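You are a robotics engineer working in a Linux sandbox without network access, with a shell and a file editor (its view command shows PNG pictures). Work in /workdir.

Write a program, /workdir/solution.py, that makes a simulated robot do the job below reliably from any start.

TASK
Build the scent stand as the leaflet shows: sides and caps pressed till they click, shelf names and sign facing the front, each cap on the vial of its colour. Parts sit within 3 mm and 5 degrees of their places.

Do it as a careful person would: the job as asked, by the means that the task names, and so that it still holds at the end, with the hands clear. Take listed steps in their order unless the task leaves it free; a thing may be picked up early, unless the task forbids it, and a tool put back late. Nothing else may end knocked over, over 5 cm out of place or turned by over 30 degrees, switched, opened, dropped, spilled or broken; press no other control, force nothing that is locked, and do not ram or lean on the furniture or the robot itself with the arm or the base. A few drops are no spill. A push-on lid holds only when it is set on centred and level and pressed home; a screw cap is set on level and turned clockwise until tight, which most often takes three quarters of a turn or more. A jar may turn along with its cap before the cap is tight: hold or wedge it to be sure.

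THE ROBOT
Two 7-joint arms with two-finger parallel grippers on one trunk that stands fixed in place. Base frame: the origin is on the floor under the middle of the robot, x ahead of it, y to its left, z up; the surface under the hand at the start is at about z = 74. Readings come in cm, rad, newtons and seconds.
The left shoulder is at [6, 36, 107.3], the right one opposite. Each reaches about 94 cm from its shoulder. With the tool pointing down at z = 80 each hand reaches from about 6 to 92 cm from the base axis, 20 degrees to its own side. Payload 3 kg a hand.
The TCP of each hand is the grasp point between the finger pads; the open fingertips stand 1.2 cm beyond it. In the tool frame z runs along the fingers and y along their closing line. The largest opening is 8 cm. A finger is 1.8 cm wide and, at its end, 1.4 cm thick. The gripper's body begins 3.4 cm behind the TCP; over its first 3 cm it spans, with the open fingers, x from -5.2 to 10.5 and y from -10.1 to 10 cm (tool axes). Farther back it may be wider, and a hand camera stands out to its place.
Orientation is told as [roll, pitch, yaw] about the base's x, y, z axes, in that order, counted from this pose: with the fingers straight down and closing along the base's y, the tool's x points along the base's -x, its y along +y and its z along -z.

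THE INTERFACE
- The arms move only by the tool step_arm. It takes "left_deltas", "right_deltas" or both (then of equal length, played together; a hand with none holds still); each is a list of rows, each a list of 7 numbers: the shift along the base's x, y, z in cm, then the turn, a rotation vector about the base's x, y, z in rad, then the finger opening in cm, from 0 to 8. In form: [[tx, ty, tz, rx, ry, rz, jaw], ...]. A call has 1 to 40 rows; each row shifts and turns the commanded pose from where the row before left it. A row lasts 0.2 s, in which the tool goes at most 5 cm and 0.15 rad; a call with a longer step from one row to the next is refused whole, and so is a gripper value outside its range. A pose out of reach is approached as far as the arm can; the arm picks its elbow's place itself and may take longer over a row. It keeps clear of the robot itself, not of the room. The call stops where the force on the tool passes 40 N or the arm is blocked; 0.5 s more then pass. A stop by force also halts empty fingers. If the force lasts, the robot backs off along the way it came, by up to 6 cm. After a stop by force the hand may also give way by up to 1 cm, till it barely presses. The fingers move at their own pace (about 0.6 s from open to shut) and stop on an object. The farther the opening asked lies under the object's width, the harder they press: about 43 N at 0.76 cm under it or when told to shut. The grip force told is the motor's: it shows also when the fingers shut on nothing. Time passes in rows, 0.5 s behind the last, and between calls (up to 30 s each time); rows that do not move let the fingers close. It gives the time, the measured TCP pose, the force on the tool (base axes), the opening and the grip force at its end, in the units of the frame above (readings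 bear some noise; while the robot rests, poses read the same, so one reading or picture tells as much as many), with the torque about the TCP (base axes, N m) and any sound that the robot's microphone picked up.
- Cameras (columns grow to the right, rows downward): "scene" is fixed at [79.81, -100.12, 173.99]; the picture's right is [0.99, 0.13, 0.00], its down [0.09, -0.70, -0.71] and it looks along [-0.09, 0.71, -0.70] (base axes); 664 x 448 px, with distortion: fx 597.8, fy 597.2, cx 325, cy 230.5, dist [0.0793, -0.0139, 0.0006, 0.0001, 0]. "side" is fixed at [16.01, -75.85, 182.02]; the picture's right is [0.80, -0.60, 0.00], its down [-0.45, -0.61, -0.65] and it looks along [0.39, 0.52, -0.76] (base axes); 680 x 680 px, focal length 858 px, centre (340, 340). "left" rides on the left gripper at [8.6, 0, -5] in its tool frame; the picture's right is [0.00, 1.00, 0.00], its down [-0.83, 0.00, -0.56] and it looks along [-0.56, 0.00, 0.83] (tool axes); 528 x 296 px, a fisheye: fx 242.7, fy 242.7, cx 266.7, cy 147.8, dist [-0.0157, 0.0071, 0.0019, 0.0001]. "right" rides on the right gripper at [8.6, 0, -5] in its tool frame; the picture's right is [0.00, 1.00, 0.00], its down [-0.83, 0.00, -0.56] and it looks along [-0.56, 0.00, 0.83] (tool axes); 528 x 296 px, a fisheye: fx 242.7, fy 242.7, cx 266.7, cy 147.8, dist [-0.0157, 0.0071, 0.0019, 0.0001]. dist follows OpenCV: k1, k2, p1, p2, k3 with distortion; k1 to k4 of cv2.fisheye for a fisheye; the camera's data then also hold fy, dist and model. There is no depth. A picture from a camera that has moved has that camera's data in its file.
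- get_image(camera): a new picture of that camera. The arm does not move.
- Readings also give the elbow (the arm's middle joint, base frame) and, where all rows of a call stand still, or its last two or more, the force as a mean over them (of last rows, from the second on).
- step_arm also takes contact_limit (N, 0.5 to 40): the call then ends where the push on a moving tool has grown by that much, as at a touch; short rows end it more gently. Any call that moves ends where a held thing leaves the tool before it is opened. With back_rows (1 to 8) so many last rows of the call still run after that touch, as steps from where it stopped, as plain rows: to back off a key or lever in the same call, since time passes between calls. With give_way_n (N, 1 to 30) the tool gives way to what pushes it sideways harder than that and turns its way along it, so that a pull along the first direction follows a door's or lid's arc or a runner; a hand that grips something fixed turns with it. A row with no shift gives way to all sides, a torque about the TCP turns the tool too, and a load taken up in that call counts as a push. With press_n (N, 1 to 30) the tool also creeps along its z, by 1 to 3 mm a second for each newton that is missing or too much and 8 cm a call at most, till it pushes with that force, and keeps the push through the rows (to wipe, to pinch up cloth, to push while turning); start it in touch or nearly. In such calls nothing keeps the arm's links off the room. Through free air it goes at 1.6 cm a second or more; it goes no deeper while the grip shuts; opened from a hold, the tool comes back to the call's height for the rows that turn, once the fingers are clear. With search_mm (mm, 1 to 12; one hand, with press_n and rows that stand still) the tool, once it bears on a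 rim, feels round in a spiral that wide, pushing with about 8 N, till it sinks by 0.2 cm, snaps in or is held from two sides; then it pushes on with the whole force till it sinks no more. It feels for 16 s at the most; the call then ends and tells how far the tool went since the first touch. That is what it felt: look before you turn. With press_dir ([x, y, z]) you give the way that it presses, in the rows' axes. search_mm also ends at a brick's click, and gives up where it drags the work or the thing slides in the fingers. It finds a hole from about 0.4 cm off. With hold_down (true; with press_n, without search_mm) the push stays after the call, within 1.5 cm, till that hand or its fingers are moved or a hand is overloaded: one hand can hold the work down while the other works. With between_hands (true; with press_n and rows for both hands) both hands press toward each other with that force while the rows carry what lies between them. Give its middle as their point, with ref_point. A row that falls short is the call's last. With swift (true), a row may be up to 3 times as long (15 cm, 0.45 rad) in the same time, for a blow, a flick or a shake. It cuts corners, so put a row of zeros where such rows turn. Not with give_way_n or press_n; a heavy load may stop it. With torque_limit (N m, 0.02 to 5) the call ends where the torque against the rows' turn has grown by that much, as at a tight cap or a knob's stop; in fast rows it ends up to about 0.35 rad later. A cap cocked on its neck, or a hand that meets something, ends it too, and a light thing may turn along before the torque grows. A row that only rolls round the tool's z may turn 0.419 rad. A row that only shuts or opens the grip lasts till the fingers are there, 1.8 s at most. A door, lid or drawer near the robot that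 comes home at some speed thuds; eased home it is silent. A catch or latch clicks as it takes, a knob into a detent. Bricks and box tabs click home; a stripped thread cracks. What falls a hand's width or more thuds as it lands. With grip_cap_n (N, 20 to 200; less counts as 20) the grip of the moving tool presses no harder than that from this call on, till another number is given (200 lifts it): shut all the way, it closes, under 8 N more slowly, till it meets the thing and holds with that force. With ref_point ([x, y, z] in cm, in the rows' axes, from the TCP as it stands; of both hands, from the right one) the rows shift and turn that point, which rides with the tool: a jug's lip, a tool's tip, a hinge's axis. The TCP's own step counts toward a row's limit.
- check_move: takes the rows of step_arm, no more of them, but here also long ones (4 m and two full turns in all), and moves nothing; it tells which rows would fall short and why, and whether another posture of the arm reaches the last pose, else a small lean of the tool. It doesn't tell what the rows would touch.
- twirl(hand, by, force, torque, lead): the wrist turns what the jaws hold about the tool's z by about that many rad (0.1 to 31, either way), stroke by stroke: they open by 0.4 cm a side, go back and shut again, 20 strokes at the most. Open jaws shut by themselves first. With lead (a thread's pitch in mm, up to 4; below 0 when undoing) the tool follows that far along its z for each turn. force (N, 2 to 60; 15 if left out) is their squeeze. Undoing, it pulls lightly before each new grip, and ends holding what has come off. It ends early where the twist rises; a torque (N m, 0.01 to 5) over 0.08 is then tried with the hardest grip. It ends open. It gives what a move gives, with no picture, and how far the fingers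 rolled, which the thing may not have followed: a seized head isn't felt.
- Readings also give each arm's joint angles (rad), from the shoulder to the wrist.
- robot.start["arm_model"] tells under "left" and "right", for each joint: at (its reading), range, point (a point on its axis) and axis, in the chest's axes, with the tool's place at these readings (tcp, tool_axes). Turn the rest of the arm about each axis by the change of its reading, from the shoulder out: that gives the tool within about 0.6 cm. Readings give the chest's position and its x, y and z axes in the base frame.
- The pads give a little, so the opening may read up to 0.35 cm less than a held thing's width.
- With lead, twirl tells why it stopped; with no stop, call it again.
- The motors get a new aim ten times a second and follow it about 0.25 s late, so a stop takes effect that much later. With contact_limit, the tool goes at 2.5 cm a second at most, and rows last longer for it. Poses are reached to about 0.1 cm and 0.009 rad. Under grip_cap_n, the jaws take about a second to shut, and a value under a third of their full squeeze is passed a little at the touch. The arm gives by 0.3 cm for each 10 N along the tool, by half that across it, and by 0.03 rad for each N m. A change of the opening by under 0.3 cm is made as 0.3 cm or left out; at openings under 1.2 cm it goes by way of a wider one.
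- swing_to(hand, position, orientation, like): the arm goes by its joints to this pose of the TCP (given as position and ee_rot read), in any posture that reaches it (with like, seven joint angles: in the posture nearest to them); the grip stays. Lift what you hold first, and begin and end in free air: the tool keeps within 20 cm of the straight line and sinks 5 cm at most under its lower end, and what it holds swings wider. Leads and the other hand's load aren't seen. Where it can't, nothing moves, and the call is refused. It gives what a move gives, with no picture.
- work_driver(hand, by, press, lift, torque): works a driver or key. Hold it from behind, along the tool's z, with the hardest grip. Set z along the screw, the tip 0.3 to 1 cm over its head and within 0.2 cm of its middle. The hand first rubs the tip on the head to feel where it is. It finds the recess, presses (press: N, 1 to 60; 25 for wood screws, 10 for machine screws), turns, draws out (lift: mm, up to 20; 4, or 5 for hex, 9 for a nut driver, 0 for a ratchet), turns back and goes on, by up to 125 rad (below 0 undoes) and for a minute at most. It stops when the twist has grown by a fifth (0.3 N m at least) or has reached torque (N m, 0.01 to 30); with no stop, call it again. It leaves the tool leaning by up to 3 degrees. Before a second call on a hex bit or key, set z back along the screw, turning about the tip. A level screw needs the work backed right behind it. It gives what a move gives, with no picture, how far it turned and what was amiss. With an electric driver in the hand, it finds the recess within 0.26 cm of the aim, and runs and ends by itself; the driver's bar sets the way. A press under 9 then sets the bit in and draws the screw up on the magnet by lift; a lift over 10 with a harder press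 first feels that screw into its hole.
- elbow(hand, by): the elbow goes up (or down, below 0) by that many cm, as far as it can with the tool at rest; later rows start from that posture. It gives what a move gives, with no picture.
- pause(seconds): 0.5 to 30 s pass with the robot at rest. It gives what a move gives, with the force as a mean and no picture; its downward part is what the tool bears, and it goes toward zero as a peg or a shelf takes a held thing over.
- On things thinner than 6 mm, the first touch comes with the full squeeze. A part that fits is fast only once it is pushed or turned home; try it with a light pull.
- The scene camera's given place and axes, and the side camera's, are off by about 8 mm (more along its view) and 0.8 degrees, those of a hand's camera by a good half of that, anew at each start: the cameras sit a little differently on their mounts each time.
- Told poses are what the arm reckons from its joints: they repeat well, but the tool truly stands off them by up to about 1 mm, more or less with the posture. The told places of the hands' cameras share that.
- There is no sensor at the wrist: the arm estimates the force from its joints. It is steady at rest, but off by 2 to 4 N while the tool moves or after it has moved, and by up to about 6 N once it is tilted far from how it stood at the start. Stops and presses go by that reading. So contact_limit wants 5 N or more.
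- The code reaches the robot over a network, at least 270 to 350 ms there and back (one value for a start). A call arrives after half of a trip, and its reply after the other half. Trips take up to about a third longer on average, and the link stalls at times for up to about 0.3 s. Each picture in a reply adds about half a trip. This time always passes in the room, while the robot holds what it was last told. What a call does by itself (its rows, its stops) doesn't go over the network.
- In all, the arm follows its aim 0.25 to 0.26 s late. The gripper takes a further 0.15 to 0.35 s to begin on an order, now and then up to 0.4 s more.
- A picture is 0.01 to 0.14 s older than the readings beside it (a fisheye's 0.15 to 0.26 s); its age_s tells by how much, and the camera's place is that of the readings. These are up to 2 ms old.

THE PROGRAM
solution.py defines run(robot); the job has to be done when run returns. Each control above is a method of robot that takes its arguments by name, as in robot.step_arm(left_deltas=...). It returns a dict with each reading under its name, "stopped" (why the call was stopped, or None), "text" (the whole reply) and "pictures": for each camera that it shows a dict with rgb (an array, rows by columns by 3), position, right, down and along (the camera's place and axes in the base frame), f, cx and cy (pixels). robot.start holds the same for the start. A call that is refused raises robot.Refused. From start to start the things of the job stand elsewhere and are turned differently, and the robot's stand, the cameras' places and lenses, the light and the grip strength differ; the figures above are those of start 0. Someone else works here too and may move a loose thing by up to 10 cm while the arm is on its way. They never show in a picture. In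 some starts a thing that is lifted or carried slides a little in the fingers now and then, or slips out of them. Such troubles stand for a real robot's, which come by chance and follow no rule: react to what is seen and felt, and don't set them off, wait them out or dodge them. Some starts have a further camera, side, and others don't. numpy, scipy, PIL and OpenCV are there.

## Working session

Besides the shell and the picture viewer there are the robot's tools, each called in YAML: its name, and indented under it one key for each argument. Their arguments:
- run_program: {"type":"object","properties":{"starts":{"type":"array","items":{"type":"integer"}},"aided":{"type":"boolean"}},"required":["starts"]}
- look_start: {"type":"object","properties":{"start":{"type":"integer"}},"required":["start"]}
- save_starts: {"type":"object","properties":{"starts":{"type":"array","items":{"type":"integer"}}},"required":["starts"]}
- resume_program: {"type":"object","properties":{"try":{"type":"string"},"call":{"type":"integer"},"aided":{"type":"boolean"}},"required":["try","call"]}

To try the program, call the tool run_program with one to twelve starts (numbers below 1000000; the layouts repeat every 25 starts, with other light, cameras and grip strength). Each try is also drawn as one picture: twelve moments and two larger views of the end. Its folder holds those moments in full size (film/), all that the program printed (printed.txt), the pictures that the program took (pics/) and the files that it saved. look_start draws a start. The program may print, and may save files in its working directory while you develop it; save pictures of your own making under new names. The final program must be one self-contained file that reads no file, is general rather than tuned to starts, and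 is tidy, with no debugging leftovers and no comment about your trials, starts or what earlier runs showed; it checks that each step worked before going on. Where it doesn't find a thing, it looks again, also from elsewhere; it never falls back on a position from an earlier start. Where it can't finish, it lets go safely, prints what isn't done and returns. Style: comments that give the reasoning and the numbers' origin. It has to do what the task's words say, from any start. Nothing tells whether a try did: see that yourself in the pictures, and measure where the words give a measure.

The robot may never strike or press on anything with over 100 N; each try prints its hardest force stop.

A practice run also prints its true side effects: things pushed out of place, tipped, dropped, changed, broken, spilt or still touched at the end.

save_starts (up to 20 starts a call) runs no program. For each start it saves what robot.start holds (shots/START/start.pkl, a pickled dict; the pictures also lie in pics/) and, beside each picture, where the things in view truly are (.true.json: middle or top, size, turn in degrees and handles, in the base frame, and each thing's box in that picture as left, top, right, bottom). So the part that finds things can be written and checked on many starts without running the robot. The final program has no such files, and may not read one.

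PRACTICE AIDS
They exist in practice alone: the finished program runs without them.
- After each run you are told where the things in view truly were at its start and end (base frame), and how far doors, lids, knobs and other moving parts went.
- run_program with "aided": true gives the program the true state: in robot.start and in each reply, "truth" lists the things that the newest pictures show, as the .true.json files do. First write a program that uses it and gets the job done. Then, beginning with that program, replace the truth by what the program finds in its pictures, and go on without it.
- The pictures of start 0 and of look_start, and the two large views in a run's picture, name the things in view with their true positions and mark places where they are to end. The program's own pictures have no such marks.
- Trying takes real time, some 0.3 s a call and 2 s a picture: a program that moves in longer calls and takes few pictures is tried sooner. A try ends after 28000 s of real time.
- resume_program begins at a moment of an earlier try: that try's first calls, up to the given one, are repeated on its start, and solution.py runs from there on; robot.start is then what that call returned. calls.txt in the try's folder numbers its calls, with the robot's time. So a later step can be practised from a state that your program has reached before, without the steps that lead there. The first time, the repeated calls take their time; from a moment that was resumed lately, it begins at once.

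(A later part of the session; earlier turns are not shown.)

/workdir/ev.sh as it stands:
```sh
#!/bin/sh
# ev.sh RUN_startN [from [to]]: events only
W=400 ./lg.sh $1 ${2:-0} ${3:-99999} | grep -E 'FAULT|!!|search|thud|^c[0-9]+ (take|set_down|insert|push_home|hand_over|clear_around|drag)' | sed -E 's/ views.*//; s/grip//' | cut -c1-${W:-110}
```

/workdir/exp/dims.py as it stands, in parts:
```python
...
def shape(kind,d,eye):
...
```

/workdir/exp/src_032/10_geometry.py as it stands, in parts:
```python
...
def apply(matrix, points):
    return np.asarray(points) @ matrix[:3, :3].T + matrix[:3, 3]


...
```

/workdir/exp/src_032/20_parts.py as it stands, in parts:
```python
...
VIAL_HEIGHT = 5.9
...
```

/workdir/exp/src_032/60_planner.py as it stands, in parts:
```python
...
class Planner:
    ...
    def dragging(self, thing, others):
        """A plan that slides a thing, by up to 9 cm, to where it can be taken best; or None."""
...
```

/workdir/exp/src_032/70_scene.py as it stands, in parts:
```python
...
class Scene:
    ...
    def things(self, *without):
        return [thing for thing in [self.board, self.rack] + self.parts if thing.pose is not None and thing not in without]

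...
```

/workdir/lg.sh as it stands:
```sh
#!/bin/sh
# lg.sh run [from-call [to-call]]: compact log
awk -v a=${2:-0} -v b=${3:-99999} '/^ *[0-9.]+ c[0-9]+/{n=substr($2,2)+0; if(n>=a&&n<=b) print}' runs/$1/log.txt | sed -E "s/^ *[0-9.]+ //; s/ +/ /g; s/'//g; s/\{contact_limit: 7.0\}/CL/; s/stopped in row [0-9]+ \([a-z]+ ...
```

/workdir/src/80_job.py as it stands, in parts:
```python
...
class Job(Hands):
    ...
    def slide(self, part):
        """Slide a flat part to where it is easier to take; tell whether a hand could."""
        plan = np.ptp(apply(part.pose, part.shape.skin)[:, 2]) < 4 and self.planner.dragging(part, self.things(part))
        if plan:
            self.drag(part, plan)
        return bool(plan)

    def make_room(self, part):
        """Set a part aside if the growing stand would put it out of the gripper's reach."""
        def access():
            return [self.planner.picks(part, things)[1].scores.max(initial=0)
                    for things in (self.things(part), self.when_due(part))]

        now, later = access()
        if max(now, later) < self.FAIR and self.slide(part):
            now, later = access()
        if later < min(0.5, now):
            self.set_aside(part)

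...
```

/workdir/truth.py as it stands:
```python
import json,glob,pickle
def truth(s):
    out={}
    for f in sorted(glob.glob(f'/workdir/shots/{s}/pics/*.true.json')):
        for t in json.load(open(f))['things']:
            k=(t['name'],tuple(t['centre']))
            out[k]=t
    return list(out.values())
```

```bash
cd /workdir && python - <<'E'
from exp.sub import *
sub('80_job.py','''        """Slide a flat part to where it is easier to take; tell whether a hand could."""
        plan = np.ptp(apply(part.pose, part.shape.skin)[:, 2]) < 4 and self.planner.dragging(part, self.things(part))
''','''        """Slide a part to where it is easier to take, unless it stands as tall as a vial; tell whether a hand could."""
        low = np.ptp(apply(part.pose, part.shape.skin)[:, 2]) < VIAL_HEIGHT - 0.5
        plan = low and self.planner.dragging(part, self.things(part))
''')
sub('80_job.py','''        if max(now, later) < self.FAIR and self.slide(part):
''','''        if max(now, later) < self.FAIR and part.kind == 'shelf' and self.slide(part):  # by its pockets
''')
E
time python -m exp.stuck 032_start115 391 "cream shelf" 2>&1 | tail -5; rm faults.txt; ./build.sh; echo /workdir/runs/032_start115/ck391.pkl > resume.txt; cat exp/trace.py | head -120
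```

```text
  as it lies None
  best None set_down
  clear_around:
  drag left 1.00 h-90 l10 > h-90 l10 grip[-0.  -4.1  0.7] goal[66. 14. 76.] [-2.6  1.5]
  3s
2443 solution.py
UNDEFINED {'permutation', 'default_rng', 'choice', 'gumbel', 'uniform'}
long lines [462, 466, 1055, 1275, 1496, 1564]


# ======================= development tracing (not part of the final program) =======================
import pickle, time, traceback, re, os
_log=open('log.txt','w',buffering=1); _S={'job':None,'n':0,'calls':0,'troubles':[]}
_FAULTS=eval(open('/workdir/faults.txt').read()) if os.path.exists('/workdir/faults.txt') else {}
def _say(*a):
    t=_S["job"].link.readings.get("t",0) if _S["job"] else 0
    print('%6.1f c%d'%(t,_S['calls']),*a,file=_log)
def _f(x,n=2): return '['+' '.join('%.*f'%(n,v) for v in np.ravel(x))+']'
def _hl(T): return 'h%.0f l%.0f'%(heading_of(np.cross(T[:3,1],UP)),np.degrees(np.arcsin(np.clip(-T[2,0],-1,1))))
_call=Link.call
def _tcall(self,control,**a):
    _S['calls']+=1; side='left' if 'left_deltas' in a or a.get('hand')=='left' else 'right'
    try: r=_call(self,control,**a)
    except Trouble as e: _say('    REFUSED',control,str(e)[:200]); raise
    opts={k:v for k,v in a.items() if 'deltas' not in k and k not in('press_dir','position','orientation','like')}; heard=re.findall(r'heard:[^\n]*',r['text']); rows=np.array(a.get(side+'_deltas',[[0]*7]))
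    q=r[side+'_joint angles']; odd=abs(q[4])>1.9 or q[5]<-0.1 or 'short' in r['text']
    _S.setdefault('joints',[]).append((_S['calls'],side,r[side+'_position'],r[side+'_ee_rot'],q,r[side+'_elbow']))
    if opts or r['stopped'] or heard or odd or not rows[:,:6].any():
        _say('    ',side[0],opts or '',_f(r[side+'_position']),'F',_f(r[side+'_contact_force'],1),'open',r[side+'_opening'],(r['stopped'] or '').replace('the force on the tool','F').split(';')[0][:110],*heard,*re.findall(r'went since[^\n]*',r['text']),*(['Q'+_f(q)]+re.findall(r'[^\n]*short[^\n]*',r['text']))*odd)
    return r
Link.call=_tcall
def _overlay(v,things,scale=2):
    im=cv2.resize(v.rgb*(0.6+0.4*v.usable[...,None]).astype(np.float32),None,fx=scale,fy=scale,interpolation=cv2.INTER_CUBIC)
    P,N,I=v.edge_samples(things)
    if len(P):
        off,w=v.edge_offsets(P,N,2.5)
        for u,o,ww in zip((v.project(P)+.5)*scale-.5,off,w): cv2.circle(im,(int(round(u[0])),int(round(u[1]))),1,(0,255,0) if abs(o)<1 and ww>.1 else (255,0,255),-1)
    return np.ascontiguousarray(np.clip(im,0,255).astype(np.uint8)[:,:,::-1])
_look=Scene.look
def _tlook(self,arm):
    _S['calls']+=1; robot=self.link.robot
    class Spy:
        def get_image(s,**k): r=robot.get_image(**k); _S['truth']=r.get('truth'); return r
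    self.link.robot=Spy()
    try: v=_look(self,arm)
    finally: self.link.robot=robot
    v.number=_S['calls']
    _S.setdefault('looks',{})[v.number]=dict(side=arm.side,tool=v.tool,aim=arm.aim,opening=arm.reading('opening'),mount=arm.told_mount@arm.mount,poses={t.name:t.pose.copy() for t in self.things()},mounted=[t.name for t in self.stand],load=arm.load and arm.load.name,hold=arm.hold,truth=_S['truth'])
    return v
Scene.look=_tlook
_fit=fit
def fit(views,bodies,things,reaches,calibrate=False):
    _fit(views,bodies,things,reaches,calibrate)
    if not calibrate and views and not _S.get('quiet'):
        v=views[-1]; _say('   fit',v.number,*['%s%s %s %s s%.2f/%.2f n%d'%(b.things[0].name,'+'*(len(b.things)>1),_f(b.moved[:3]),_f(np.degrees(b.moved[3:]),1),b.support,b.weakest,b.samples) for b in bodies])
        cv2.imwrite('fit%03d.jpg'%v.number,_overlay(v,things),[1,88])
def _quietly(f,*a,**k):
    was=_S.get('quiet'); _S['quiet']=True
    try: return f(*a,**k)
    finally: _S['quiet']=was
def _traced_search(f):
    def g(thing,views,*a,**k):
        finds=_quietly(f,thing,views,*a,**k); q,P=best_of(finds)
        if not _S.get('quiet') and (q<.5 or _S['job'].planner): _say('  search',thing.name,'%.2f'%q,P is not None and _f(thing.at(P).middle,1)+' up'+_f(P[2,:3],1),'views',[v.number for v in views][-6:])
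        return finds
    return g
search=_traced_search(search); search_fallen=_traced_search(search_fallen)
_quality=quality
def quality(thing,*a):
    P=thing.pose; q=_quietly(_quality,thing,*a)
    if not _S.get('quiet'): _S.setdefault('checks',[]).append('%s %.2f/%.2f'%(thing.name,q,thing.gap_to(P)))
    return q
_hp=held_pose
def held_pose(thing,view,things):
    P0=thing.pose; P,s=_quietly(_hp,thing,view,things)
    M=inverse(view.tool)@P@inverse(P0)@view.tool
    _say('   held',view.number,thing.name,_f(M[:3,3]),_f(np.degrees(turn_between(np.eye(4),M)),1),'s%.2f'%s)
    cv2.imwrite('held%03d.jpg'%view.number,_overlay(view,[t for t in things if t is not thing]+[thing.at(P)]),[1,88])
    return P,s
_mc=mark_evidence
def mark_evidence(thing,*a):
    r=_mc(thing,*a); _S.setdefault('mc',{}).setdefault(thing.name,[]).append('%.1f'%r); return r
def _wrap(cls,name):
    f=getattr(cls,name)
    def g(self,*a,**k):
        d=[x.name if isinstance(x,Thing) else '%s %.2f %s > %s grip%s%s'%(x.arm.side,x.score,_hl(x.pick),_hl(x.place),_f(x.grip.tool[:3,3],1),_f(x.goal[:3,3],0)) if isinstance(x,Plan) else '' for x in a]
        _say(name,*d); mc=_S['mc']={}
        try: return f(self,*a,**k)
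        except Trouble as e:
            if not getattr(e,'said',0): e.said=1; _say('!!',name,e); _S['troubles'].append('c%d %s: %s'%(_S['calls'],name,str(e)[-50:]))
            raise
        finally:
            if _S.get('checks'): _say('  checks',', '.join(_S.pop('checks')))
            if mc and name in('survey','seek'): _say('  marks',mc)
            if name=='survey': _say([_f(as_values(a.mount),3) for a in self.arms]); _say({t.name:_f(t.middle[:2],1)+'%.0f'%heading_of(t.pose[:3,0]) for t in self.things()})
    setattr(cls,name,g)
for _n in 'survey take set_down insert seek push_home hand_over review recover put_away clear_around drag leave'.split(): _wrap(Job,_n)
_fly=Scene.fly
def _tfly(self,arm,goal):
    if 'random' in _FAULTS and 'drops' not in _FAULTS:
        r=np.random.default_rng([int(_S['key']*100),_FAULTS.get('seed',0)]); _FAULTS['drops']={p.name:[(0,.3)]*int(r.random()<_FAULTS['random'].get(p.kind,0)) for p in self.parts}
    drops=_FAULTS.get('drops',{}); near_home=arm.load and np.linalg.norm((goal@arm.hold-arm.load.home)[:2,3])<1.5
    if arm.load and drops.get(arm.load.name) and (near_home or drops[arm.load.name][0][1]<.5):  # practice only: let the part fall, to try the recovery
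        rng=np.random.default_rng([int(_S['key']*100),_S['calls']]); f=rng.uniform(*drops[arm.load.name].pop(0))
        load=np.vstack([apply(shifted(arm.hold,sag*UP),arm.load.shape.skin) for sag in (0,1.5)]); way=self.planner.route(arm,goal,self.things(*self.loads),load)
        rows,poses=arm.rows_to(way,.35); k=min(len(poses),1+int(f*len(poses))); T=poses[k-1]
        self.move(arm,*poses[2:k-1:3],pose(T[:3,3]+rng.normal(size=3)*(.5,.5,0),turn(rng.normal(size=3)*.05)@T[:3,:3]),pace=.7); _say('  FAULT',arm.load.name,'%.2f'%f,_f(arm.load.middle,1))
        arm.set_jaw(min(8,arm.grip.width+1.2)); arm.go(shifted(arm.aim,5*UP),pace=.5); arm.load.pose=arm.load.pose; arm.set_jaw(0); arm.check_load()
    return _fly(self,arm,goal)
Scene.fly=_tfly
def _state(j): return dict(things=[(t.pose,t.mounted,t.pushes) for t in [j.board,j.rack]+j.parts],room=vars(j.room),arms=[(a.mount,a.aim,a.jaw,a.strained) for a in j.arms],start=_S['start'],calls=_S['calls'])
_advance=Job.advance
def _tadvance(self,*a):
    if self.undone[0].name==_FAULTS.get('stop'): raise SystemError('stop')
    if not any(self.loads): pickle.dump(_state(self),open('ck%03d.pkl'%_S['calls'],'wb'))
    return _advance(self,*a)
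Job.advance=_tadvance
_init=Job.__init__
class _Proxy:
    def __init__(s,robot,start): s._r=robot; s.start=start
    def __getattr__(s,k): return getattr(s._r,k)
def _tinit(self,robot):
    _S['job']=None; ck=None
    if 'arm_model' not in robot.start or robot.start['t']>0: ck=pickle.load(open(open('/workdir/resume.txt').read().strip(),'rb'))
    _S['start']=ck['start'] if ck else {**robot.start,'pictures':{k:{a:b for a,b in p.items() if a!='rgb'} for k,p in robot.start['pictures'].items()}}
    _S['key']=round(_S['start']['left_position'][0],1); _say('key',_S['key'])
    _init(self,_Proxy(robot,_S['start']) if ck else robot); _S['job']=self
    if ck:
real	0m4.662s
user	0m4.476s
sys	0m0.416s
```

resume_program:
  try: "032_start115"
  call: 391

```text
start 115: the program ran to its end; ended at 2695 s after 542 calls; force stops 1, the hardest at 40 N; side effects: none; picture: runs/033_start115/film.png
truly, at the start (base frame, cm): stand board middle [68.3, -2.8, 74.9], turned -88.0 degrees; brown shelf middle [60.3, 21.7, 74.9], turned -5.0 degrees; orange vial middle [79.2, -30.1, 76.9], turned -31.0 degrees; blue vial middle [68.3, -25.5, 76.9], turned -6.0 degrees; pink shelf middle [83.0, -7.3, 74.9], turned 91.0 degrees; red vial middle [67.0, -38.7, 76.9], turned -3.0 degrees; purple vial middle [82.1, -37.3, 76.9], turned 35.0 degrees; cream shelf middle [68.2, 13.3, 74.9], turned 4.0 degrees; yellow vial middle [68.6, -33.5, 76.9], turned 0.0 degrees; green vial middle [82.2, -23.5, 76.9], turned -125.0 degrees; name board middle [67.4, -17.4, 76.1], turned 177.0 degrees; stepped side middle [56.1, 36.8, 82.5], turned -99.0 degrees; stepped side middle [55.1, 30.9, 82.5], turned -99.0 degrees; orange cap middle [47.6, -22.2, 74.9], turned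 -76.0 degrees; blue cap middle [72.6, -38.8, 74.9], turned -88.0 degrees; red cap middle [73.2, -22.3, 74.9], turned 107.0 degrees
truly, at the end (base frame, cm): stand board middle [68.3, -2.8, 74.9], turned -88.0 degrees; brown shelf middle [62.2, -2.9, 78.5], turned -88.0 degrees; orange vial middle [62.1, 1.0, 81.3], turned 19.0 degrees; blue vial middle [62.3, -7.0, 81.3], turned -71.0 degrees; pink shelf middle [67.5, -2.8, 81.5], turned -88.0 degrees; red vial middle [67.4, 1.2, 84.3], turned -102.0 degrees; purple vial middle [67.7, -6.8, 84.3], turned 58.0 degrees; cream shelf middle [72.7, -2.6, 84.5], turned -88.0 degrees; yellow vial middle [72.6, 1.3, 87.3], turned -160.0 degrees; green vial middle [72.9, -6.7, 87.3], turned -96.0 degrees; name board middle [76.2, -2.6, 91.4], turned -88.0 degrees; stepped side middle [68.6, -11.3, 82.7], turned -88.0 degrees; stepped side middle [68.0, 5.7, 82.7], turned -88.0 degrees; orange cap middle [62.1, 1.0, 83.8], turned 40.0 degrees; blue cap middle [62.3, -7.0, 83.8], turned -111.0 degrees; red cap middle [67.4, 1.2, 86.8], turned 24.0 degrees
```

```bash
cd /workdir && ./ev.sh 033_start115 | cut -c1-200 | head -60; cat runs/033_start115/printed.txt | cut -c1-300; ls faults.txt script.py 2>&1
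```

```text
c391 clear_around cream shelf
c391 drag cream shelf left 1.00 h-90 l10 > h-90 l10 [0 4.1 1.1][66 13 76]
c402 !! drag the cream shelf did not stay where it was left
c414 search cream shelf .38 [67.1 11.6 76.4] up[0 -1.0 0]
c422 search cream shelf .48 [67.1 11.6 76.4] up[0 -1.0 0]
c422 clear_around cream shelf
c422 drag cream shelf left 1.00 h-60 l0 > h-60 l0 [0 4.1 .9][66 13 76]
c434 take cream shelf right 1.00 h1 l25 > h23 l9 [7.5 1.5 .9][50 -1 114]
c442 hand_over right 1.00 h1 l25 > h23 l9 [7.5 1.5 .9][50 -1 114]
c450 set_down left .80 h-144 l26 > h180 l25 [-.6 0 2.0][52 18 74]
c458 !! set_down the cream shelf did not stay where it was left
c470 search cream shelf .50 [52.4 17.3 74.9] up[0 0 -1.0]
c477 search cream shelf .57 [52.4 17.3 74.8] up[0 0 -1.0]
c477 take cream shelf left 1.00 h-180 l10 > h53 l-48 [-3.3 0 .2][50 1 115]
c485 !! take the cream shelf slipped out of the fingers
c497 search cream shelf .50 [52.3 17.2 74.9] up[0 0 -1.0]
c503 search cream shelf .62 [52.3 17.2 74.9] up[0 0 -1.0]
c503 take cream shelf left 1.00 h0 l-15 > h-97 l68 [.2 0 .2][50 1 115]
c512 !! take the cream shelf slipped out of the fingers
c524 search cream shelf .51 [52.3 16.7 74.9] up[0 0 -1.0]
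c531 search cream shelf .55 [52.2 16.7 74.9] up[0 0 -1.0]
c531 take cream shelf right 1.00 h176 l-5 > h26 l23 [-.1 0 -.2][50 -1 115]
c540 hand_over right 1.00 h176 l-5 > h26 l23 [-.1 0 -.2][50 -1 115]
c548 set_down left .84 h27 l-34 > h180 l15 [3.1 0 1.9][42 20 74]
c565 search cream shelf .55 [42.6 20.0 74.9] up[0 .0 1.0]
c572 search cream shelf .58 [42.6 20.0 74.9] up[0 0 1.0]
c572 take cream shelf right 1.00 h0 l-5 > h92 l-5 [-.1 0 1.6][73 -3 84]
c581 insert right 1.00 h0 l-5 > h92 l-5 [-.1 0 1.6][73 -3 84]
c590 take sign right .99 h90 l-25 > h-88 l-25 [0 .0 3.6][76 -3 89]
c598 insert right .99 h90 l-25 > h-88 l-25 [0 .0 3.6][76 -3 89]
c607 take orange vial right 1.00 h-62 l0 > h-13 l-0 [0 .0 3.6][62 1 79]
c614 insert right 1.00 h-62 l0 > h-13 l-0 [0 .0 3.6][62 1 79]
c623 take blue vial right 1.00 h67 l-5 > h2 l-5 [0 .0 3.6][62 -7 78]
c630 insert right 1.00 h67 l-5 > h2 l-5 [0 .0 3.6][62 -7 78]
c639 take red vial right 1.00 h85 l10 > h-13 l10 [-.1 0 3.6][67 1 81]
c647 insert right 1.00 h85 l10 > h-13 l10 [-.1 0 3.6][67 1 81]
c656 take purple vial right 1.00 h-5 l5 > h17 l5 [0 0 3.6][68 -7 81]
c663 insert right 1.00 h-5 l5 > h17 l5 [0 0 3.6][68 -7 81]
c672 take yellow vial right 1.00 h-19 l-20 > h-178 l-20 [.2 0 4.0][73 1 85]
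c679 insert right 1.00 h-19 l-20 > h-178 l-20 [.2 0 4.0][73 1 85]
c689 take green vial right .80 h153 l-20 > h-178 l-20 [.2 0 4.0][73 -7 84]
c696 insert right .80 h153 l-20 > h-178 l-20 [.2 0 4.0][73 -7 84]
c706 take orange cap left 1.00 h172 l0 > h-13 l0 [0 .0 1.6][62 1 83]
c715 insert left 1.00 h172 l0 > h-13 l0 [0 .0 1.6][62 1 83]
c718 !! insert the orange cap slipped out of the fingers
c731 search orange cap .44 [49.4 -22.5 74.9] up[0 0 1.0]
c740 search orange cap .61 [49.3 -22.5 74.9] up[0 0 1.0]
c740 take orange cap left 1.00 h-137 l-0 > h-13 l0 [0 .0 1.6][62 1 83]
c748 insert left 1.00 h-137 l-0 > h-13 l0 [0 .0 1.6][62 1 83]
c759 take blue cap right 1.00 h24 l-5 > h2 l-5 [.1 0 1.5][62 -7 83]
c767 insert right 1.00 h24 l-5 > h2 l-5 [.1 0 1.5][62 -7 83]
c777 take red cap right 1.00 h69 l0 > h-13 l0 [0 .0 1.6][67 1 86]
c784 insert right 1.00 h69 l0 > h-13 l0 [0 .0 1.6][67 1 86]
c794 take purple cap left 1.00 h155 l5 > h2 l5 [-.1 0 1.5][68 -7 86]
c803 insert left 1.00 h155 l5 > h2 l5 [-.1 0 1.5][68 -7 86]
c814 take yellow cap right 1.00 h-50 l-15 > h-178 l-15 [.2 0 1.7][73 1 89]
c822 insert right 1.00 h-50 l-15 > h-178 l-15 [.2 0 1.7][73 1 89]
c823 r [63.20 -31.86 87.64] F [-2.1 2.0 2.5] open .84 stopped in row 10 (right hand): the held thing left the 
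c825 !! insert the yellow cap slipped out of the fingers
c836 search yellow cap .23 [86.5 -35.7 78.0] up[.7 .4 .6]
ls: cannot access 'faults.txt': No such file or directory
ls: cannot access 'script.py': No such file or directory
```

View /workdir/runs/033_start115/film.png

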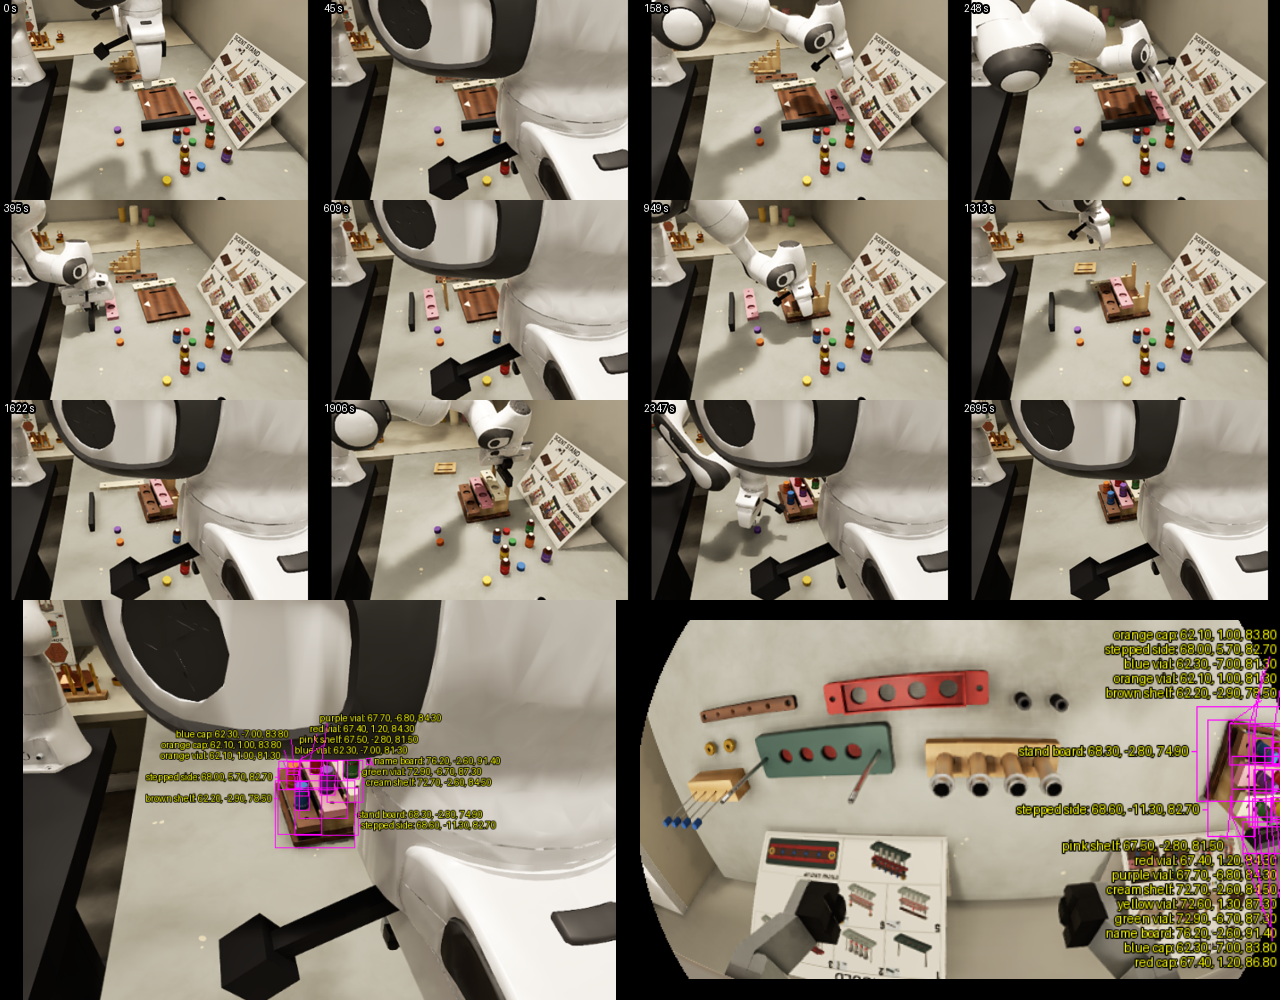

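```bash
cd /workdir && W=200 ./lg.sh 033_start115 391 402; echo ...; W=200 ./lg.sh 033_start115 434 460; echo ...;  W=200 ./lg.sh 033_start115 477 487; echo ...; W=200 ./lg.sh 033_start115 503 513;  echo ...; W=200 ./lg.sh 033_start115 531 566; ./ev.sh 033_start115 823 | cut -c1-200
```

```text
c391 clear_around cream shelf
c391 drag cream shelf left 1.00 h-90 l10 > h-90 l10 grip[0 4.1 1.1][66 13 76]
c393 l {hand: left, by: np.float64(32.65787194536717)} [68.64 12.04 86.47] F [-.2 -1.7 .5] open 0 
c394 fit 394 cream shelf [-.08 -.16 .05] [0 .0 .2] s.64/.34 n272
c396 l CL [68.50 11.99 80.41] F [-.8 -1.0 -.7] open 0 
c397 l CL [68.61 11.95 80.18] F [-.9 -1.9 .3] open 0 TOUCH
c398 l {P8} [68.56 12.02 80.18] F [.3 -1.7 .9] open 0 stopped in row 3 (left hand): F passed its limit at 40 N (the readings are from after the stop)
c399 l {P8} [66.07 13.56 79.98] F [2.7 -1.9 7.3] open 0 
c400 l relax [66.06 13.59 80.06] F [.7 -2.1 -.4] open 0 
c402 fit 402 cream shelf [.23 .06 .03] [0 0 .1] s.40/.22 n285
c402 !! drag the cream shelf did not stay where it was left
c402 recover
...
c434 fit 434 cream shelf [-.07 -.16 -.05] [-.1 0 1.2] s.67/.38 n283
c434 take cream shelf right 1.00 h1 l25 > h23 l9 grip[7.5 1.5 .9][50 -1 114]
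c437 fit 437 cream shelf [-.18 .08 .05] [0 -.1 -.2] s.92/.91 n133
c439 r CL [57.79 13.95 77.79] F [.5 2.5 4.3] open 3.1 
c440 r [57.79 13.93 77.81] F [0 2.1 4.0] open 1.8 
c442 held 442 cream shelf [-.16 .01 -.29] [.1 -1.0 .4] s.90
c442 hand_over right 1.00 h1 l25 > h23 l9 grip[7.5 1.5 .9][50 -1 114]
c444 held 444 cream shelf [0 0 0] [0 0 0] s.85
c447 l CL [50.52 .38 115.85] F [-.7 -1.7 -.3] open 6.14 
c448 l [50.50 .45 115.83] F [-1.5 -.6 -.1] open 4.77 
c449 r [44.40 -4.90 116.98] F [.4 1.0 .6] open 3.1 
c450 put_away 
c450 set_down left .80 h-144 l26 > h180 l25 grip[-.6 0 2.0][52 18 74]
c453 held 453 cream shelf [-.04 0 -.08] [-.3 4.9 -.6] s.54
c455 l CL [52.99 17.50 75.93] F [-1.4 -.7 2.9] open 4.77 TOUCH
c456 l [52.90 17.50 75.91] F [-.8 -1.5 1.2] open 6.07 
c458 fit 458 cream shelf [-.16 -.26 .03] [0 0 0] s.53/.12 n180
c458 !! set_down the cream shelf did not stay where it was left
c458 recover
c460 r relax [58.02 -68.00 112.01] F [-1.8 2.4 .9] open 3.1 
...
c477 search cream shelf .57 [52.4 17.3 74.8] up[0 0 -1.0] views [467, 470, 472, 474, 477]
c477 fit 477 cream shelf [.01 .01 .02] [0 .0 0] s.94/.85 n1091
c477 fit 477 cream shelf [.01 .01 .02] [0 .0 0] s.69/.46 n1539
c477 fit 477 cream shelf [.01 .01 .02] [0 0 0] s.69/.46 n1539
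c477 fit 477 cream shelf [.01 .01 .02] [0 .0 0] s.95/.85 n1091
c477 checks rack .89/.16
c477 marks {cream shelf: [.7, -1.3, -1.6, -1.3]}
c477 take cream shelf left 1.00 h-180 l10 > h53 l-48 grip[-3.3 0 .2][50 1 115]
c479 fit 479 cream shelf [-.04 -.06 .03] [0 0 .2] s.86/.62 n102
c481 l CL [49.05 17.25 75.59] F [-.9 -.8 .3] open 6.07 
c482 l [49.04 17.26 75.59] F [-1.1 -.5 .2] open 4.77 
c483 l [49.03 17.22 78.11] F [-1.1 -1.6 -.9] open 3.78 stopped in row 4 (left hand): the held thing left the tool
c484 l [49.03 17.22 78.10] F [-1.1 -1.7 -1.0] open 0 
c485 l [49.03 17.22 78.10] F [-1.1 -1.6 -1.0] open 0 
c485 !! take the cream shelf slipped out of the fingers
c485 recover
c487 r relax [58.08 -67.99 112.02] F [-.7 1.3 1.9] open 8.01 
...
c503 search cream shelf .62 [52.3 17.2 74.9] up[0 0 -1.0] views [494, 497, 499, 501, 503]
c503 fit 503 cream shelf [-.01 0 .01] [0 .0 0] s.94/.89 n1113
c503 fit 503 cream shelf [-.01 0 .01] [0 .0 0] s.69/.49 n1561
c503 fit 503 cream shelf [-.01 0 .01] [0 .0 0] s.69/.49 n1561
c503 fit 503 cream shelf [-.01 0 .01] [0 .0 0] s.94/.89 n1113
c503 checks rack .89/.15
c503 marks {cream shelf: [.3, -2.7, .0, -1.6]}
c503 take cream shelf left 1.00 h0 l-15 > h-97 l68 grip[.2 0 .2][50 1 115]
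c506 fit 506 cream shelf [.06 .01 .02] [0 0 0] s.90/.78 n146
c508 l CL [52.52 17.25 75.66] F [-.5 -1.6 .3] open 6.09 
c509 l [52.51 17.25 75.66] F [-.5 -1.6 .4] open 4.77 
c510 l [52.50 17.27 78.13] F [.1 -1.2 0] open 2.77 stopped in row 4 (left hand): the held thing left the tool
c511 l [52.50 17.26 78.15] F [.3 -1.0 -.3] open 0 
c512 l [52.50 17.26 78.15] F [.4 -1.0 -.3] open 0 
c512 !! take the cream shelf slipped out of the fingers
c512 recover
...
c531 search cream shelf .55 [52.2 16.7 74.9] up[0 0 -1.0] views [521, 524, 526, 528, 531]
c531 fit 531 cream shelf [.02 -.01 .01] [0 0 0] s.96/.92 n1162
c531 fit 531 cream shelf [.02 -.01 .01] [0 0 0] s.70/.45 n1610
c531 fit 531 cream shelf [.02 -.01 .01] [0 0 0] s.70/.45 n1610
c531 fit 531 cream shelf [.02 -.01 .01] [0 0 0] s.96/.92 n1162
c531 checks rack .89/.12
c531 marks {cream shelf: [-2.5, -.4, -1.8, .2]}
c531 take cream shelf right 1.00 h176 l-5 > h26 l23 grip[-.1 0 -.2][50 -1 115]
c534 r {hand: right, by: np.float64(32.65529512958044)} [52.04 16.66 82.21] F [-2.0 2.0 .7] open 6.09 
c535 fit 535 cream shelf [-.11 -.02 .04] [0 0 .1] s.87/.76 n133
c537 r CL [52.01 16.66 76.01] F [-1.2 2.1 3.5] open 6.09 
c538 r [52.01 16.65 76.03] F [-1.8 2.0 4.2] open 4.77 
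c540 held 540 cream shelf [0 .00 0] [0 0 0] s1.00
c540 hand_over right 1.00 h176 l-5 > h26 l23 grip[-.1 0 -.2][50 -1 115]
c542 held 542 cream shelf [0 .00 0] [0 0 0] s.91
c545 l CL [47.39 .97 113.16] F [-1.7 -1.6 -1.1] open 6.09 
c546 l [47.39 .96 113.16] F [-1.7 -1.2 -.5] open 4.77 
c547 r [49.72 -.87 115.58] F [0 1.0 3.7] open 6.07 
c548 put_away 
c548 set_down left .84 h27 l-34 > h180 l15 grip[3.1 0 1.9][42 20 74]
c551 held 551 cream shelf [0 .00 0] [0 0 0] s.69
c553 l CL [39.40 19.98 75.60] F [-.6 -.2 -.3] open 4.77 TOUCH
c554 l [39.39 20.02 75.61] F [-.8 -.7 -.1] open 6.07 
c556 fit 556 cream shelf [.15 -.07 .07] [0 .1 .3] s.86/.84 n149
c556 review 
c565 seek cream shelf 
c565 search cream shelf .55 [42.6 20.0 74.9] up[0 .0 1.0] views [558, 560, 562, 565]
c823 r [63.20 -31.86 87.64] F [-2.1 2.0 2.5] open .84 stopped in row 10 (right hand): the held thing left the 
c825 !! insert the yellow cap slipped out of the fingers
c836 search yellow cap .23 [86.5 -35.7 78.0] up[.7 .4 .6]
c842 search yellow cap .80 [89.0 -37.2 75.0] up[0 0 -1.0]
c842 take yellow cap right .80 h27 l27 > h-73 l-63 [.3 0 .2][50 -1 115]
c849 hand_over right .80 h27 l27 > h-73 l-63 [.3 0 .2][50 -1 115]
c857 set_down left 1.00 h39 l-13 > h-60 l-0 [0 0 2.1][45 -15 74]
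c874 search yellow cap .82 [45.1 -15.1 74.9] up[0 .0 1.0]
c882 search yellow cap .87 [45.0 -15.1 74.9] up[0 0 1.0]
c882 take yellow cap left 1.00 h-139 l15 > h2 l15 [-.2 0 1.7][73 1 89]
c890 insert left 1.00 h-139 l15 > h2 l15 [-.2 0 1.7][73 1 89]
c901 take green cap right 1.00 h150 l15 > h2 l15 [-.2 0 1.7][73 -7 89]
c910 insert right 1.00 h150 l15 > h2 l15 [-.2 0 1.7][73 -7 89]
```

```bash
cd /workdir && cp -r src exp/src_033 && awk 'length>120{n++} END{print n, "lines >120"}' src/*.py && awk 'length>120{print FILENAME":"FNR": "$0}' src/*.py; sed -n 9,32p src/35_finder.py; sed -n 120,140p exp/trace.py
```

```text
39 lines >120
src/20_parts.py:292:             vials.append(Thing(f'{scent} vial', vial_shape(scent), shelves[-1:], (x, 0, PLANK - POCKET_DEPTH), POCKET_DEPTH))
src/20_parts.py:293:             caps.append(Thing(f'{scent} cap', cap_shape(scent), vials[-1:], (0, 0, VIAL_HEIGHT - CAP_OVERLAP), CAP_OVERLAP))
src/25_gripper.py:50:     'side': [((0, 2.7, 6.8), 'x', 1.2, (0,), 0), ((0, -2.4, 3.8), 'x', 1.2, (0,), 0.45), ((0, 7.8, 12.4), 'x', 1.2, (0,), 0.7),
src/25_gripper.py:52:              ((0, -7.6, 0.925), 'z', 1.85, (0.8, 1.1), 1.2)] + [((0, y, 0.9), 'x', 1.2, (0,), 1.0) for y in (-7.5, 0, 7.5)],
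src/25_gripper.py:54:               for axis, width, backs in (('y', 4.8, (0.55, 0.75, 0.95, 1.15)), ('z', 1.8, (0, 1.7))) if axis == 'y' or abs(x) != 3.4],
src/25_gripper.py:55:     'sign': [((x, 0, z), 'y', 1.8, (0,), 0.15 * (z - 2.4) + (x / 7) ** 2) for x in (-6, -3, 0, 3, 6) for z in (2.4, 3.0, 3.6)]
src/25_gripper.py:58:     'vial': [((0, 0, z), 'y', 3.0, (back,), 0.15 * abs(z - 3) + 0.4 * (z < 2)) for z, back in ((3, 0.2), (3.3, 0.3), (3.5, 0.5), (1.2, 0.2))]
src/25_gripper.py:74:             if shape.distance(apply(grip.tool, np.vstack([finger_points(grip.opening), BODY_POINTS[::3]]))).min() > 0.25:
src/25_gripper.py:119:     top = skin[np.linalg.norm((skin - middle)[:, :2], axis=1) < 1.6, 2].max(initial=middle[2])  # the fingertips span 3.2 cm
src/30_sight.py:117:         counts, reds, blues = np.histogram2d(*chroma[(inside > 0) & (bright > 4)].T, (24, 32), [[-0.12, 0.12], [-0.3, 0.02]])
src/30_sight.py:143:                                              for value, (low, high), blur in zip(self.tones, TONES[tone], TONE_BLUR)], axis=0)
src/30_sight.py:256:                 change[owners == k, block[bodies[k]]] = leverage(pull[owners == k], points[owners == k], bodies[k].frame)
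src/35_finder.py:82:             tint = np.max([view.likeness(tone) * (1 if tone == shape.tone else 0.5) for tone in set(shape.tones)], axis=0)
src/35_finder.py:247:             finds += rated(flips(thing.at(where))[1:] + list(shaken(thing.shape, np.array([where] * 8), 0.6, 0.05, traces.random)))
src/35_finder.py:262:             inked, plain = (np.median(view.at(image, view.project(points[part]))) for points, part in zip(patches, shown))
src/50_arm.py:75:         return pose(self.reading('position'), Rotation.from_euler('xyz', self.reading('ee_rot')).as_matrix() @ FINGERS_DOWN)
src/50_arm.py:102:         return np.hstack([carried(self.posture(poses, aside).forearm, FOREARM_POINTS) for aside in (-swivel, 0, swivel)])
src/50_arm.py:111:         return np.min([(self.upper + self.fore - posture.span - 0.6) / 3,  # a stretched arm is neither accurate nor fast
src/50_arm.py:114:                        (to_other - 27) / 3,                                # two half grippers, and the robot's own margin
src/50_arm.py:169:             if np.linalg.norm(self.pose[:3, 3] - self.aim[:3, 3]) > 0.8 or np.linalg.norm(turn_between(self.aim, self.pose)) > 0.07:
src/60_planner.py:27:         cells = np.clip(((points[..., :2] - AREA[0]) / self.STEP + 0.5).astype(int), 0, np.array(self.grown[0].shape) - 1)
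src/60_planner.py:75:                     & (np.linalg.norm((tools - shunned)[..., :3, :3], axis=(-2, -1)) < 0.7) for shunned in self.shunned), 0)
src/60_planner.py:92:             share = np.minimum(around.room_for(fingers, self.FINGER_MARGINS), with_thing.room_for(body, self.BODY_MARGINS))
src/60_planner.py:93:             rooms[:, these] = share * (fingers[..., 2].min(axis=1) > TABLE + 0.17) * (body[..., 2].min(axis=1) > TABLE + 0.3)
src/60_planner.py:100:         merits = np.where(scores > 0, scores + 0.1 * np.minimum(eases, 2) + 0.1 * rooms - 0.3 * (tilt / 60) ** 2, -np.inf)
src/60_planner.py:136:         return [arm.grip._replace(tool=backed(inverse(arm.hold), 0.3))], Stances(np.array([[arm.aim]] * 2), scores, scores)
src/60_planner.py:153:         spots = np.array([pose(spot, about('z', yaw)) @ rest for spot in plane(self.STAGE, 0, 2.5).reshape(-1, 3) for yaw in yaws])
src/60_planner.py:158:         # Roomy spots first; then those from which it can't topple off the table, in front of the robot and near its home.
src/60_planner.py:185:             free = np.minimum.accumulate((relief.shortfall(way, margin) < 0) & (self.room.from_edge(way).min(axis=1) > 2))
src/60_planner.py:189:                 options += [(access(goal) + min(plan.score, 0.5) - 0.5 - 0.01 * np.linalg.norm(shift), plan)] if plan else []
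src/60_planner.py:221:             if all(self.apart(*one, other[1], [backed(other[0], by) for by in (0, 2, 5, 10)]) for one, other in (hands, hands[::-1])):
src/60_planner.py:267:             stops = [pose(tool[:3, 3], turn(swing_between(tool[:3, 2], -UP)) @ tool[:3, :3]) for tool in map(at, fractions)]
src/60_planner.py:303:             for tool in tools[(relief.shortfall(bulk, self.TRAVEL_MARGIN) < 0) & (bulk[..., 2].min(axis=1) > self.TRAVEL_FLOOR)]:
src/70_scene.py:30:         return [thing for thing in [self.board, self.rack] + self.parts if thing.pose is not None and thing not in without]
src/70_scene.py:158:         """Most parts have the same outline when turned over about one of `axes`: marks and pockets tell the true way."""
src/70_scene.py:164:         odds = [edge_evidence(way, views, self.things(thing)) + 0.5 * way.pose[2, 2] if 'x' in axes else 0 for way in ways]
src/70_scene.py:224:             motion = max((way @ inverse(top.pose) for way in flips(top.at(where), 'z')), key=lambda motion: motion[0, 0])
src/80_job.py:298:         freeing = (thing for count, thing in enumerate(near, 1) if self.planner.picks(part, self.things(*near[:count]))[0])
src/80_job.py:400:         print(f'Not finished: {trouble}.  Not in place: {", ".join(part.name for part in job.undone) or "nothing known"}.')

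    def __init__(self, views):
        self.grid = plane(AREA, TABLE, 1)
        votes = np.array([self.votes(view, view.plain, self.grid) for view in views]).sum(axis=0)
        patches, _ = ndimage.label(ndimage.binary_opening(votes[0] > 0.55 * votes[1], np.ones((3, 3))))
        largest = patches == np.argmax(np.bincount(patches.ravel())[1:]) + 1
        table = np.zeros(largest.shape, np.uint8)
        cv2.fillConvexPoly(table, cv2.convexHull(np.argwhere(largest)[:, ::-1].astype(np.int32)), 1)
        table = np.maximum.accumulate(table, axis=0)  # things hide its back, which is out of reach
        self.inland = ndimage.distance_transform_edt(np.pad(table, ((1, 0), (0, 0))))[1:]
        self.cells = self.grid[self.inland > 5][:, None] + self.HEIGHTS[:, None] * UP
        self.counts = np.zeros((2, *self.cells.shape[:2]), int)
        self.clutter = self.grid[..., 2].copy()  # height of what is not of the kit

    @staticmethod
    def votes(view, mask, points):
        pixels = view.project(points)
        seen = view.at(view.usable, pixels) > 0
        return np.array([seen & (view.at(mask, pixels) > 0), seen])

    def from_edge(self, points):
        """How far inside the table's edge points lie."""
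        cells = np.clip(np.round(points[..., :2] - AREA[0]).astype(int), 0, np.array(self.inland.shape) - 1)
        return self.inland[cells[..., 0], cells[..., 1]]
    if ck:
        _S['calls']=ck['calls']; self.room=Room.__new__(Room); vars(self.room).update(ck['room']); self.planner=Planner(self.arms,self.room,self.shunned); self.prepare=lambda:None
        self.link.readings=robot.start if 'left_position' in robot.start else robot.pause(seconds=0.5)
        for t,st in zip([self.board,self.rack]+self.parts,ck['things']): t.pose,t.mounted,t.pushes=st
        for a,st in zip(self.arms,ck['arms']): a.mount,a.aim,a.jaw,a.strained=st
Job.__init__=_tinit
if os.path.exists('/workdir/script.py'): exec(open('/workdir/script.py').read())
_run=run
def run(robot):
    t0=time.time()
    try: _run(robot)
    except Exception: _say(traceback.format_exc()); print(traceback.format_exc().strip().split('\n')[-1][-80:])
    finally:
        j=_S['job']; pickle.dump(dict(looks=_S.get('looks'),joints=_S.get('joints'),clutter=j.room and j.room.clutter,inland=j.room and j.room.inland),open('looks.pkl','wb'))
        _say('real %.0f s'%(time.time()-t0),'mounted',sum(p.mounted for p in j.parts),_S['troubles'])
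```

```bash
cd /workdir && cat exp/t_prep.py | head -30; cat exp/lib.py | head -20; cat exp/lint.py; (export OMP_NUM_THREADS=1; time python -m exp.t_prep 025_start* 2>&1 | tail -3) ; ls runs | grep ^025 | head -3
```

```text
"""replays the planning of a whole job on the real survey of a run"""
from exp.runs import *
def job_of(run):
    arms,V,D=load_run(run); sv=[v for n,v in V.items() if n<23]; near=[v for n,v in V.items() if 23<=n<=36]
    first=V[min(n for n in V if n>36)]; kit,things=kit_at(first); room=Room(sv); room.carve(sv,things); room.carve(near,things)
    j=Job.__new__(Job); j.arms=[arms['right'],arms['left']]; j.board=kit['board']; j.rack=kit['rack']; j.parts=list(kit.values())[2:]; j.room=room; j.planner=Planner(j.arms,room,[]); j.subject=None
    return j
def lean(T): return np.degrees(np.arcsin(np.clip(-T[2,0],-1,1)))
def n(t): return t.name[:2]+t.kind[:3]
if __name__=='__main__':
  for run in sys.argv[1:]:
    j=job_of(run); out=[]; t0=time.time()
    def take(t,p): j.cur=t
    def set_down(p): out.append('%s aside %.2f l%.0f f%.1f'%(n(j.cur),p.score,lean(p.pick),p.grip.flaw)); j.cur.pose=p.goal
    def drag(t,p): out.append('DRAG %s %s %.2f l%.0f'%(n(t),(p.goal-t.pose)[:2,3].round(1),p.score,lean(p.pick))); t.pose=p.goal
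    def insert(p):
        if p.score<.5: out.append('%s %.2f'%(n(j.cur),p.score))
        j.cur.pose=j.cur.home; j.cur.mounted=True
    j.take,j.set_down,j.drag,j.insert=take,set_down,drag,insert; j.hand_over=lambda p:(out.append('HANDOVER'),insert(p))
    try:
        for t in j.parts: j.make_room(t)
        out.append('//')
        for k in range(40):
            if j.undone: j.advance()
    except Trouble as e: out.append('TROUBLE %s'%e)
    print(run[:3]+'/'+run.split('start')[1],*out,'left %d'%len(j.undone) if j.undone else '','%.0fs'%(time.time()-t0),sep=' | ',flush=True)
"""scratch: loads the src files as one namespace"""
import glob, pickle, sys, time
sys.path.insert(0,'/workdir')
for _f in sorted(glob.glob('/workdir/src/*.py')): exec(compile(open(_f).read(),_f,'exec'))
from truth import truth
class FakeRobot:
    class Refused(Exception): pass
    def __init__(s,n): s.start=pickle.load(open(f'/workdir/shots/{n%25}/start.pkl','rb'))
def save(f,im): cv2.imwrite(f,np.ascontiguousarray(np.clip(im,0,255).astype(np.uint8)[:,:,::-1]))
def fake_arms(s):
    link=Link(FakeRobot(s)); return {k:Arm(link,k) for k in('left','right')}
def load_survey(s,run='005'):
    arms=fake_arms(s); raw=pickle.load(open(glob.glob(f'/workdir/runs/{run}_start{s}/views.pkl')[0],'rb'))
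    return arms,[View(arms[side],p,T,o) for side,p,T,o in raw]
def kit_dict():
    b,parts=make_kit(); return {t.name:t for t in [b,Thing('rack',rack_shape())]+parts}
def true_kit(s):
    kit=kit_dict(); n=0; sides=[]
    for t in truth(s):
        name={'stand board':'board','name board':'sign'}.get(t['name'],t['name']); z=74
"""scratch: undefined names/attributes, and unused definitions, in the src files"""
import ast,glob,builtins,numpy as np,cv2,itertools,copy,collections
from scipy import ndimage
from scipy.spatial import cKDTree
from scipy.spatial.transform import Rotation
src=''.join(open(f).read() for f in sorted(glob.glob('/workdir/src/*.py'))); T=ast.parse(src)
known=set('Refused start get_image step_arm _replace _asdict'.split())
for o in (np,np.ndarray,np.linalg,cv2,ndimage,cKDTree,Rotation,itertools,itertools.chain,copy,list,dict,set,str,tuple,collections.Counter): known|=set(dir(o))
defs=set(); names=set(dir(builtins)); used=collections.Counter()
for n in ast.walk(T):
    if isinstance(n,(ast.FunctionDef,ast.ClassDef)): defs.add(n.name); names.add(n.name)
    if isinstance(n,ast.Attribute):
        if isinstance(n.ctx,ast.Store): defs.add(n.attr)
        else: used[n.attr]+=1
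    if isinstance(n,ast.Name):
        if isinstance(n.ctx,ast.Store):
            names.add(n.id)
            if n.id.isupper(): defs.add(n.id)
        else: used[n.id]+=1
    if isinstance(n,ast.arg): names.add(n.arg)
    if isinstance(n,ast.alias): names.add(n.asname or n.name); defs.add(n.asname or n.name)
    if isinstance(n,ast.ExceptHandler) and n.name: names.add(n.name)
    if isinstance(n,ast.Call) and getattr(n.func,'id','')=='namedtuple': known|=set(n.args[1].value.split())
bad={n.attr for n in ast.walk(T) if isinstance(n,ast.Attribute) and n.attr not in known|defs}|{n.id for n in ast.walk(T) if isinstance(n,ast.Name) and n.id not in names}
if bad: print('UNDEFINED',bad)
un={d for d in defs if not used[d] and d not in('run','__init__')}
if un: print('unused',un)
long=[i+1 for i,l in enumerate(src.split('\n')) if len(l)>130]
if long: print('long lines',long)
  File "/workdir/exp/runs.py", line 6, in load_run
    s=int(run.split('start')[1]); D=pickle.load(open(f'/workdir/runs/{run}/looks.pkl','rb')); views={}
ValueError: invalid literal for int() with base 10: '*'
025_start51
025_start52
025_start53
real	0m0.763s
user	0m0.367s
sys	0m0.146s
```

```bash
cd /workdir && export OMP_NUM_THREADS=1 OPENBLAS_NUM_THREADS=1; R=$(ls runs | grep '^02[45]_'); A=$(echo "$R" | awk 'NR%2'); B=$(echo "$R" | awk 'NR%2==0'); (python -m exp.t_prep $A > v/prepA0.txt 2>&1 & python -m exp.t_prep $B > v/prepB0.txt 2>&1; wait); cat v/prepA0.txt v/prepB0.txt | cut -c1-230
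```

```text
024/25 | pishe aside 0.69 l20 f0.6 | // | risid aside 1.00 l0 f0.7 | crshe aside 0.80 l20 f0.6 | sisig 0.44 |  | 25s
024/30 | pishe aside 1.00 l16 f0.5 | orvia aside 0.60 l15 f0.1 | // | crshe aside 0.90 l-0 f0.3 | sisig aside 0.60 l-10 f0.9 |  | 31s
024/33 | pishe aside 0.76 l20 f1.5 | sisig aside 0.80 l-5 f0.2 | // | crshe aside 0.80 l16 f0.5 |  | 27s
024/44 | pishe aside 0.74 l20 f0.6 | sisig aside 0.80 l-15 f0.1 | // | orvia 0.38 |  | 24s
024/46 | sisig aside 0.80 l-15 f0.0 | // | pishe aside 0.60 l-20 f1.5 |  | 30s
024/48 | pishe aside 0.60 l20 f0.6 | sisig aside 0.94 l-5 f0.4 | // | crshe 0.40 | grvia 0.41 |  | 26s
025/51 | pishe aside 0.56 l20 f1.5 | sisig aside 0.80 l-5 f0.4 | // | risid 0.48 | crshe aside 0.64 l8 f0.4 |  | 26s
025/53 | pishe aside 0.64 l20 f1.5 | sisig aside 0.83 l-5 f0.2 | // | crshe aside 0.80 l16 f0.5 |  | 27s
025/57 | pishe aside 0.60 l8 f0.4 | sisig aside 1.00 l-5 f0.2 | // | crshe aside 0.80 l12 f0.4 |  | 26s
025/59 | pishe aside 1.00 l20 f0.6 | // | crshe aside 1.00 l-20 f0.6 | sisig aside 0.60 l-20 f0.9 |  | 29s
025/62 | // | lesid aside 0.83 l-5 f0.7 | risid aside 1.00 l10 f0.5 |  | 26s
025/64 | pishe aside 1.00 l16 f0.5 | // | crshe aside 0.80 l12 f0.4 | sisig 0.40 |  | 26s
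024/28 | pishe aside 0.66 l20 f1.5 | sisig aside 0.86 l-5 f0.2 | // | crshe aside 0.60 l12 f0.4 |  | 28s
024/31 | // | pishe aside 0.80 l4 f1.2 |  | 28s
024/36 | pishe aside 0.80 l12 f0.4 | // | crshe aside 0.76 l-4 f1.2 |  | 27s
024/45 | pishe aside 0.32 l20 f1.5 | // |  | 25s
024/47 | pishe aside 0.80 l16 f0.5 | sisig aside 1.00 l-5 f0.2 | // | grvia 0.40 |  | 25s
024/49 | pishe aside 0.62 l20 f0.6 | sisig aside 1.00 l-5 f0.0 | // | crshe aside 0.97 l12 f0.4 |  | 30s
025/52 | DRAG pishe [-2.5  4.3] 0.20 l-36 | pishe aside 0.80 l20 f1.5 | sisig aside 0.80 l-10 f0.4 | orvia aside 0.82 l15 f0.1 | // | lesid aside 1.00 l-0 f0.7 |  | 27s
025/54 | // |  | 26s
025/58 | pishe aside 0.77 l20 f1.5 | sisig aside 0.80 l-5 f0.2 | // | crshe aside 0.80 l16 f0.5 |  | 27s
025/60 | pishe aside 0.68 l20 f0.6 | // |  | 24s
025/63 | DRAG pishe [-2.6  1.5] 0.13 l-32 | pishe aside 0.34 l20 f0.6 | sisig aside 0.80 l-5 f0.2 | // | crshe 0.40 |  | 29s
025/65 | pishe aside 0.80 l20 f0.6 | sisig aside 0.92 l-5 f0.2 | // | crshe aside 0.80 l-0 f1.2 |  | 25s
```

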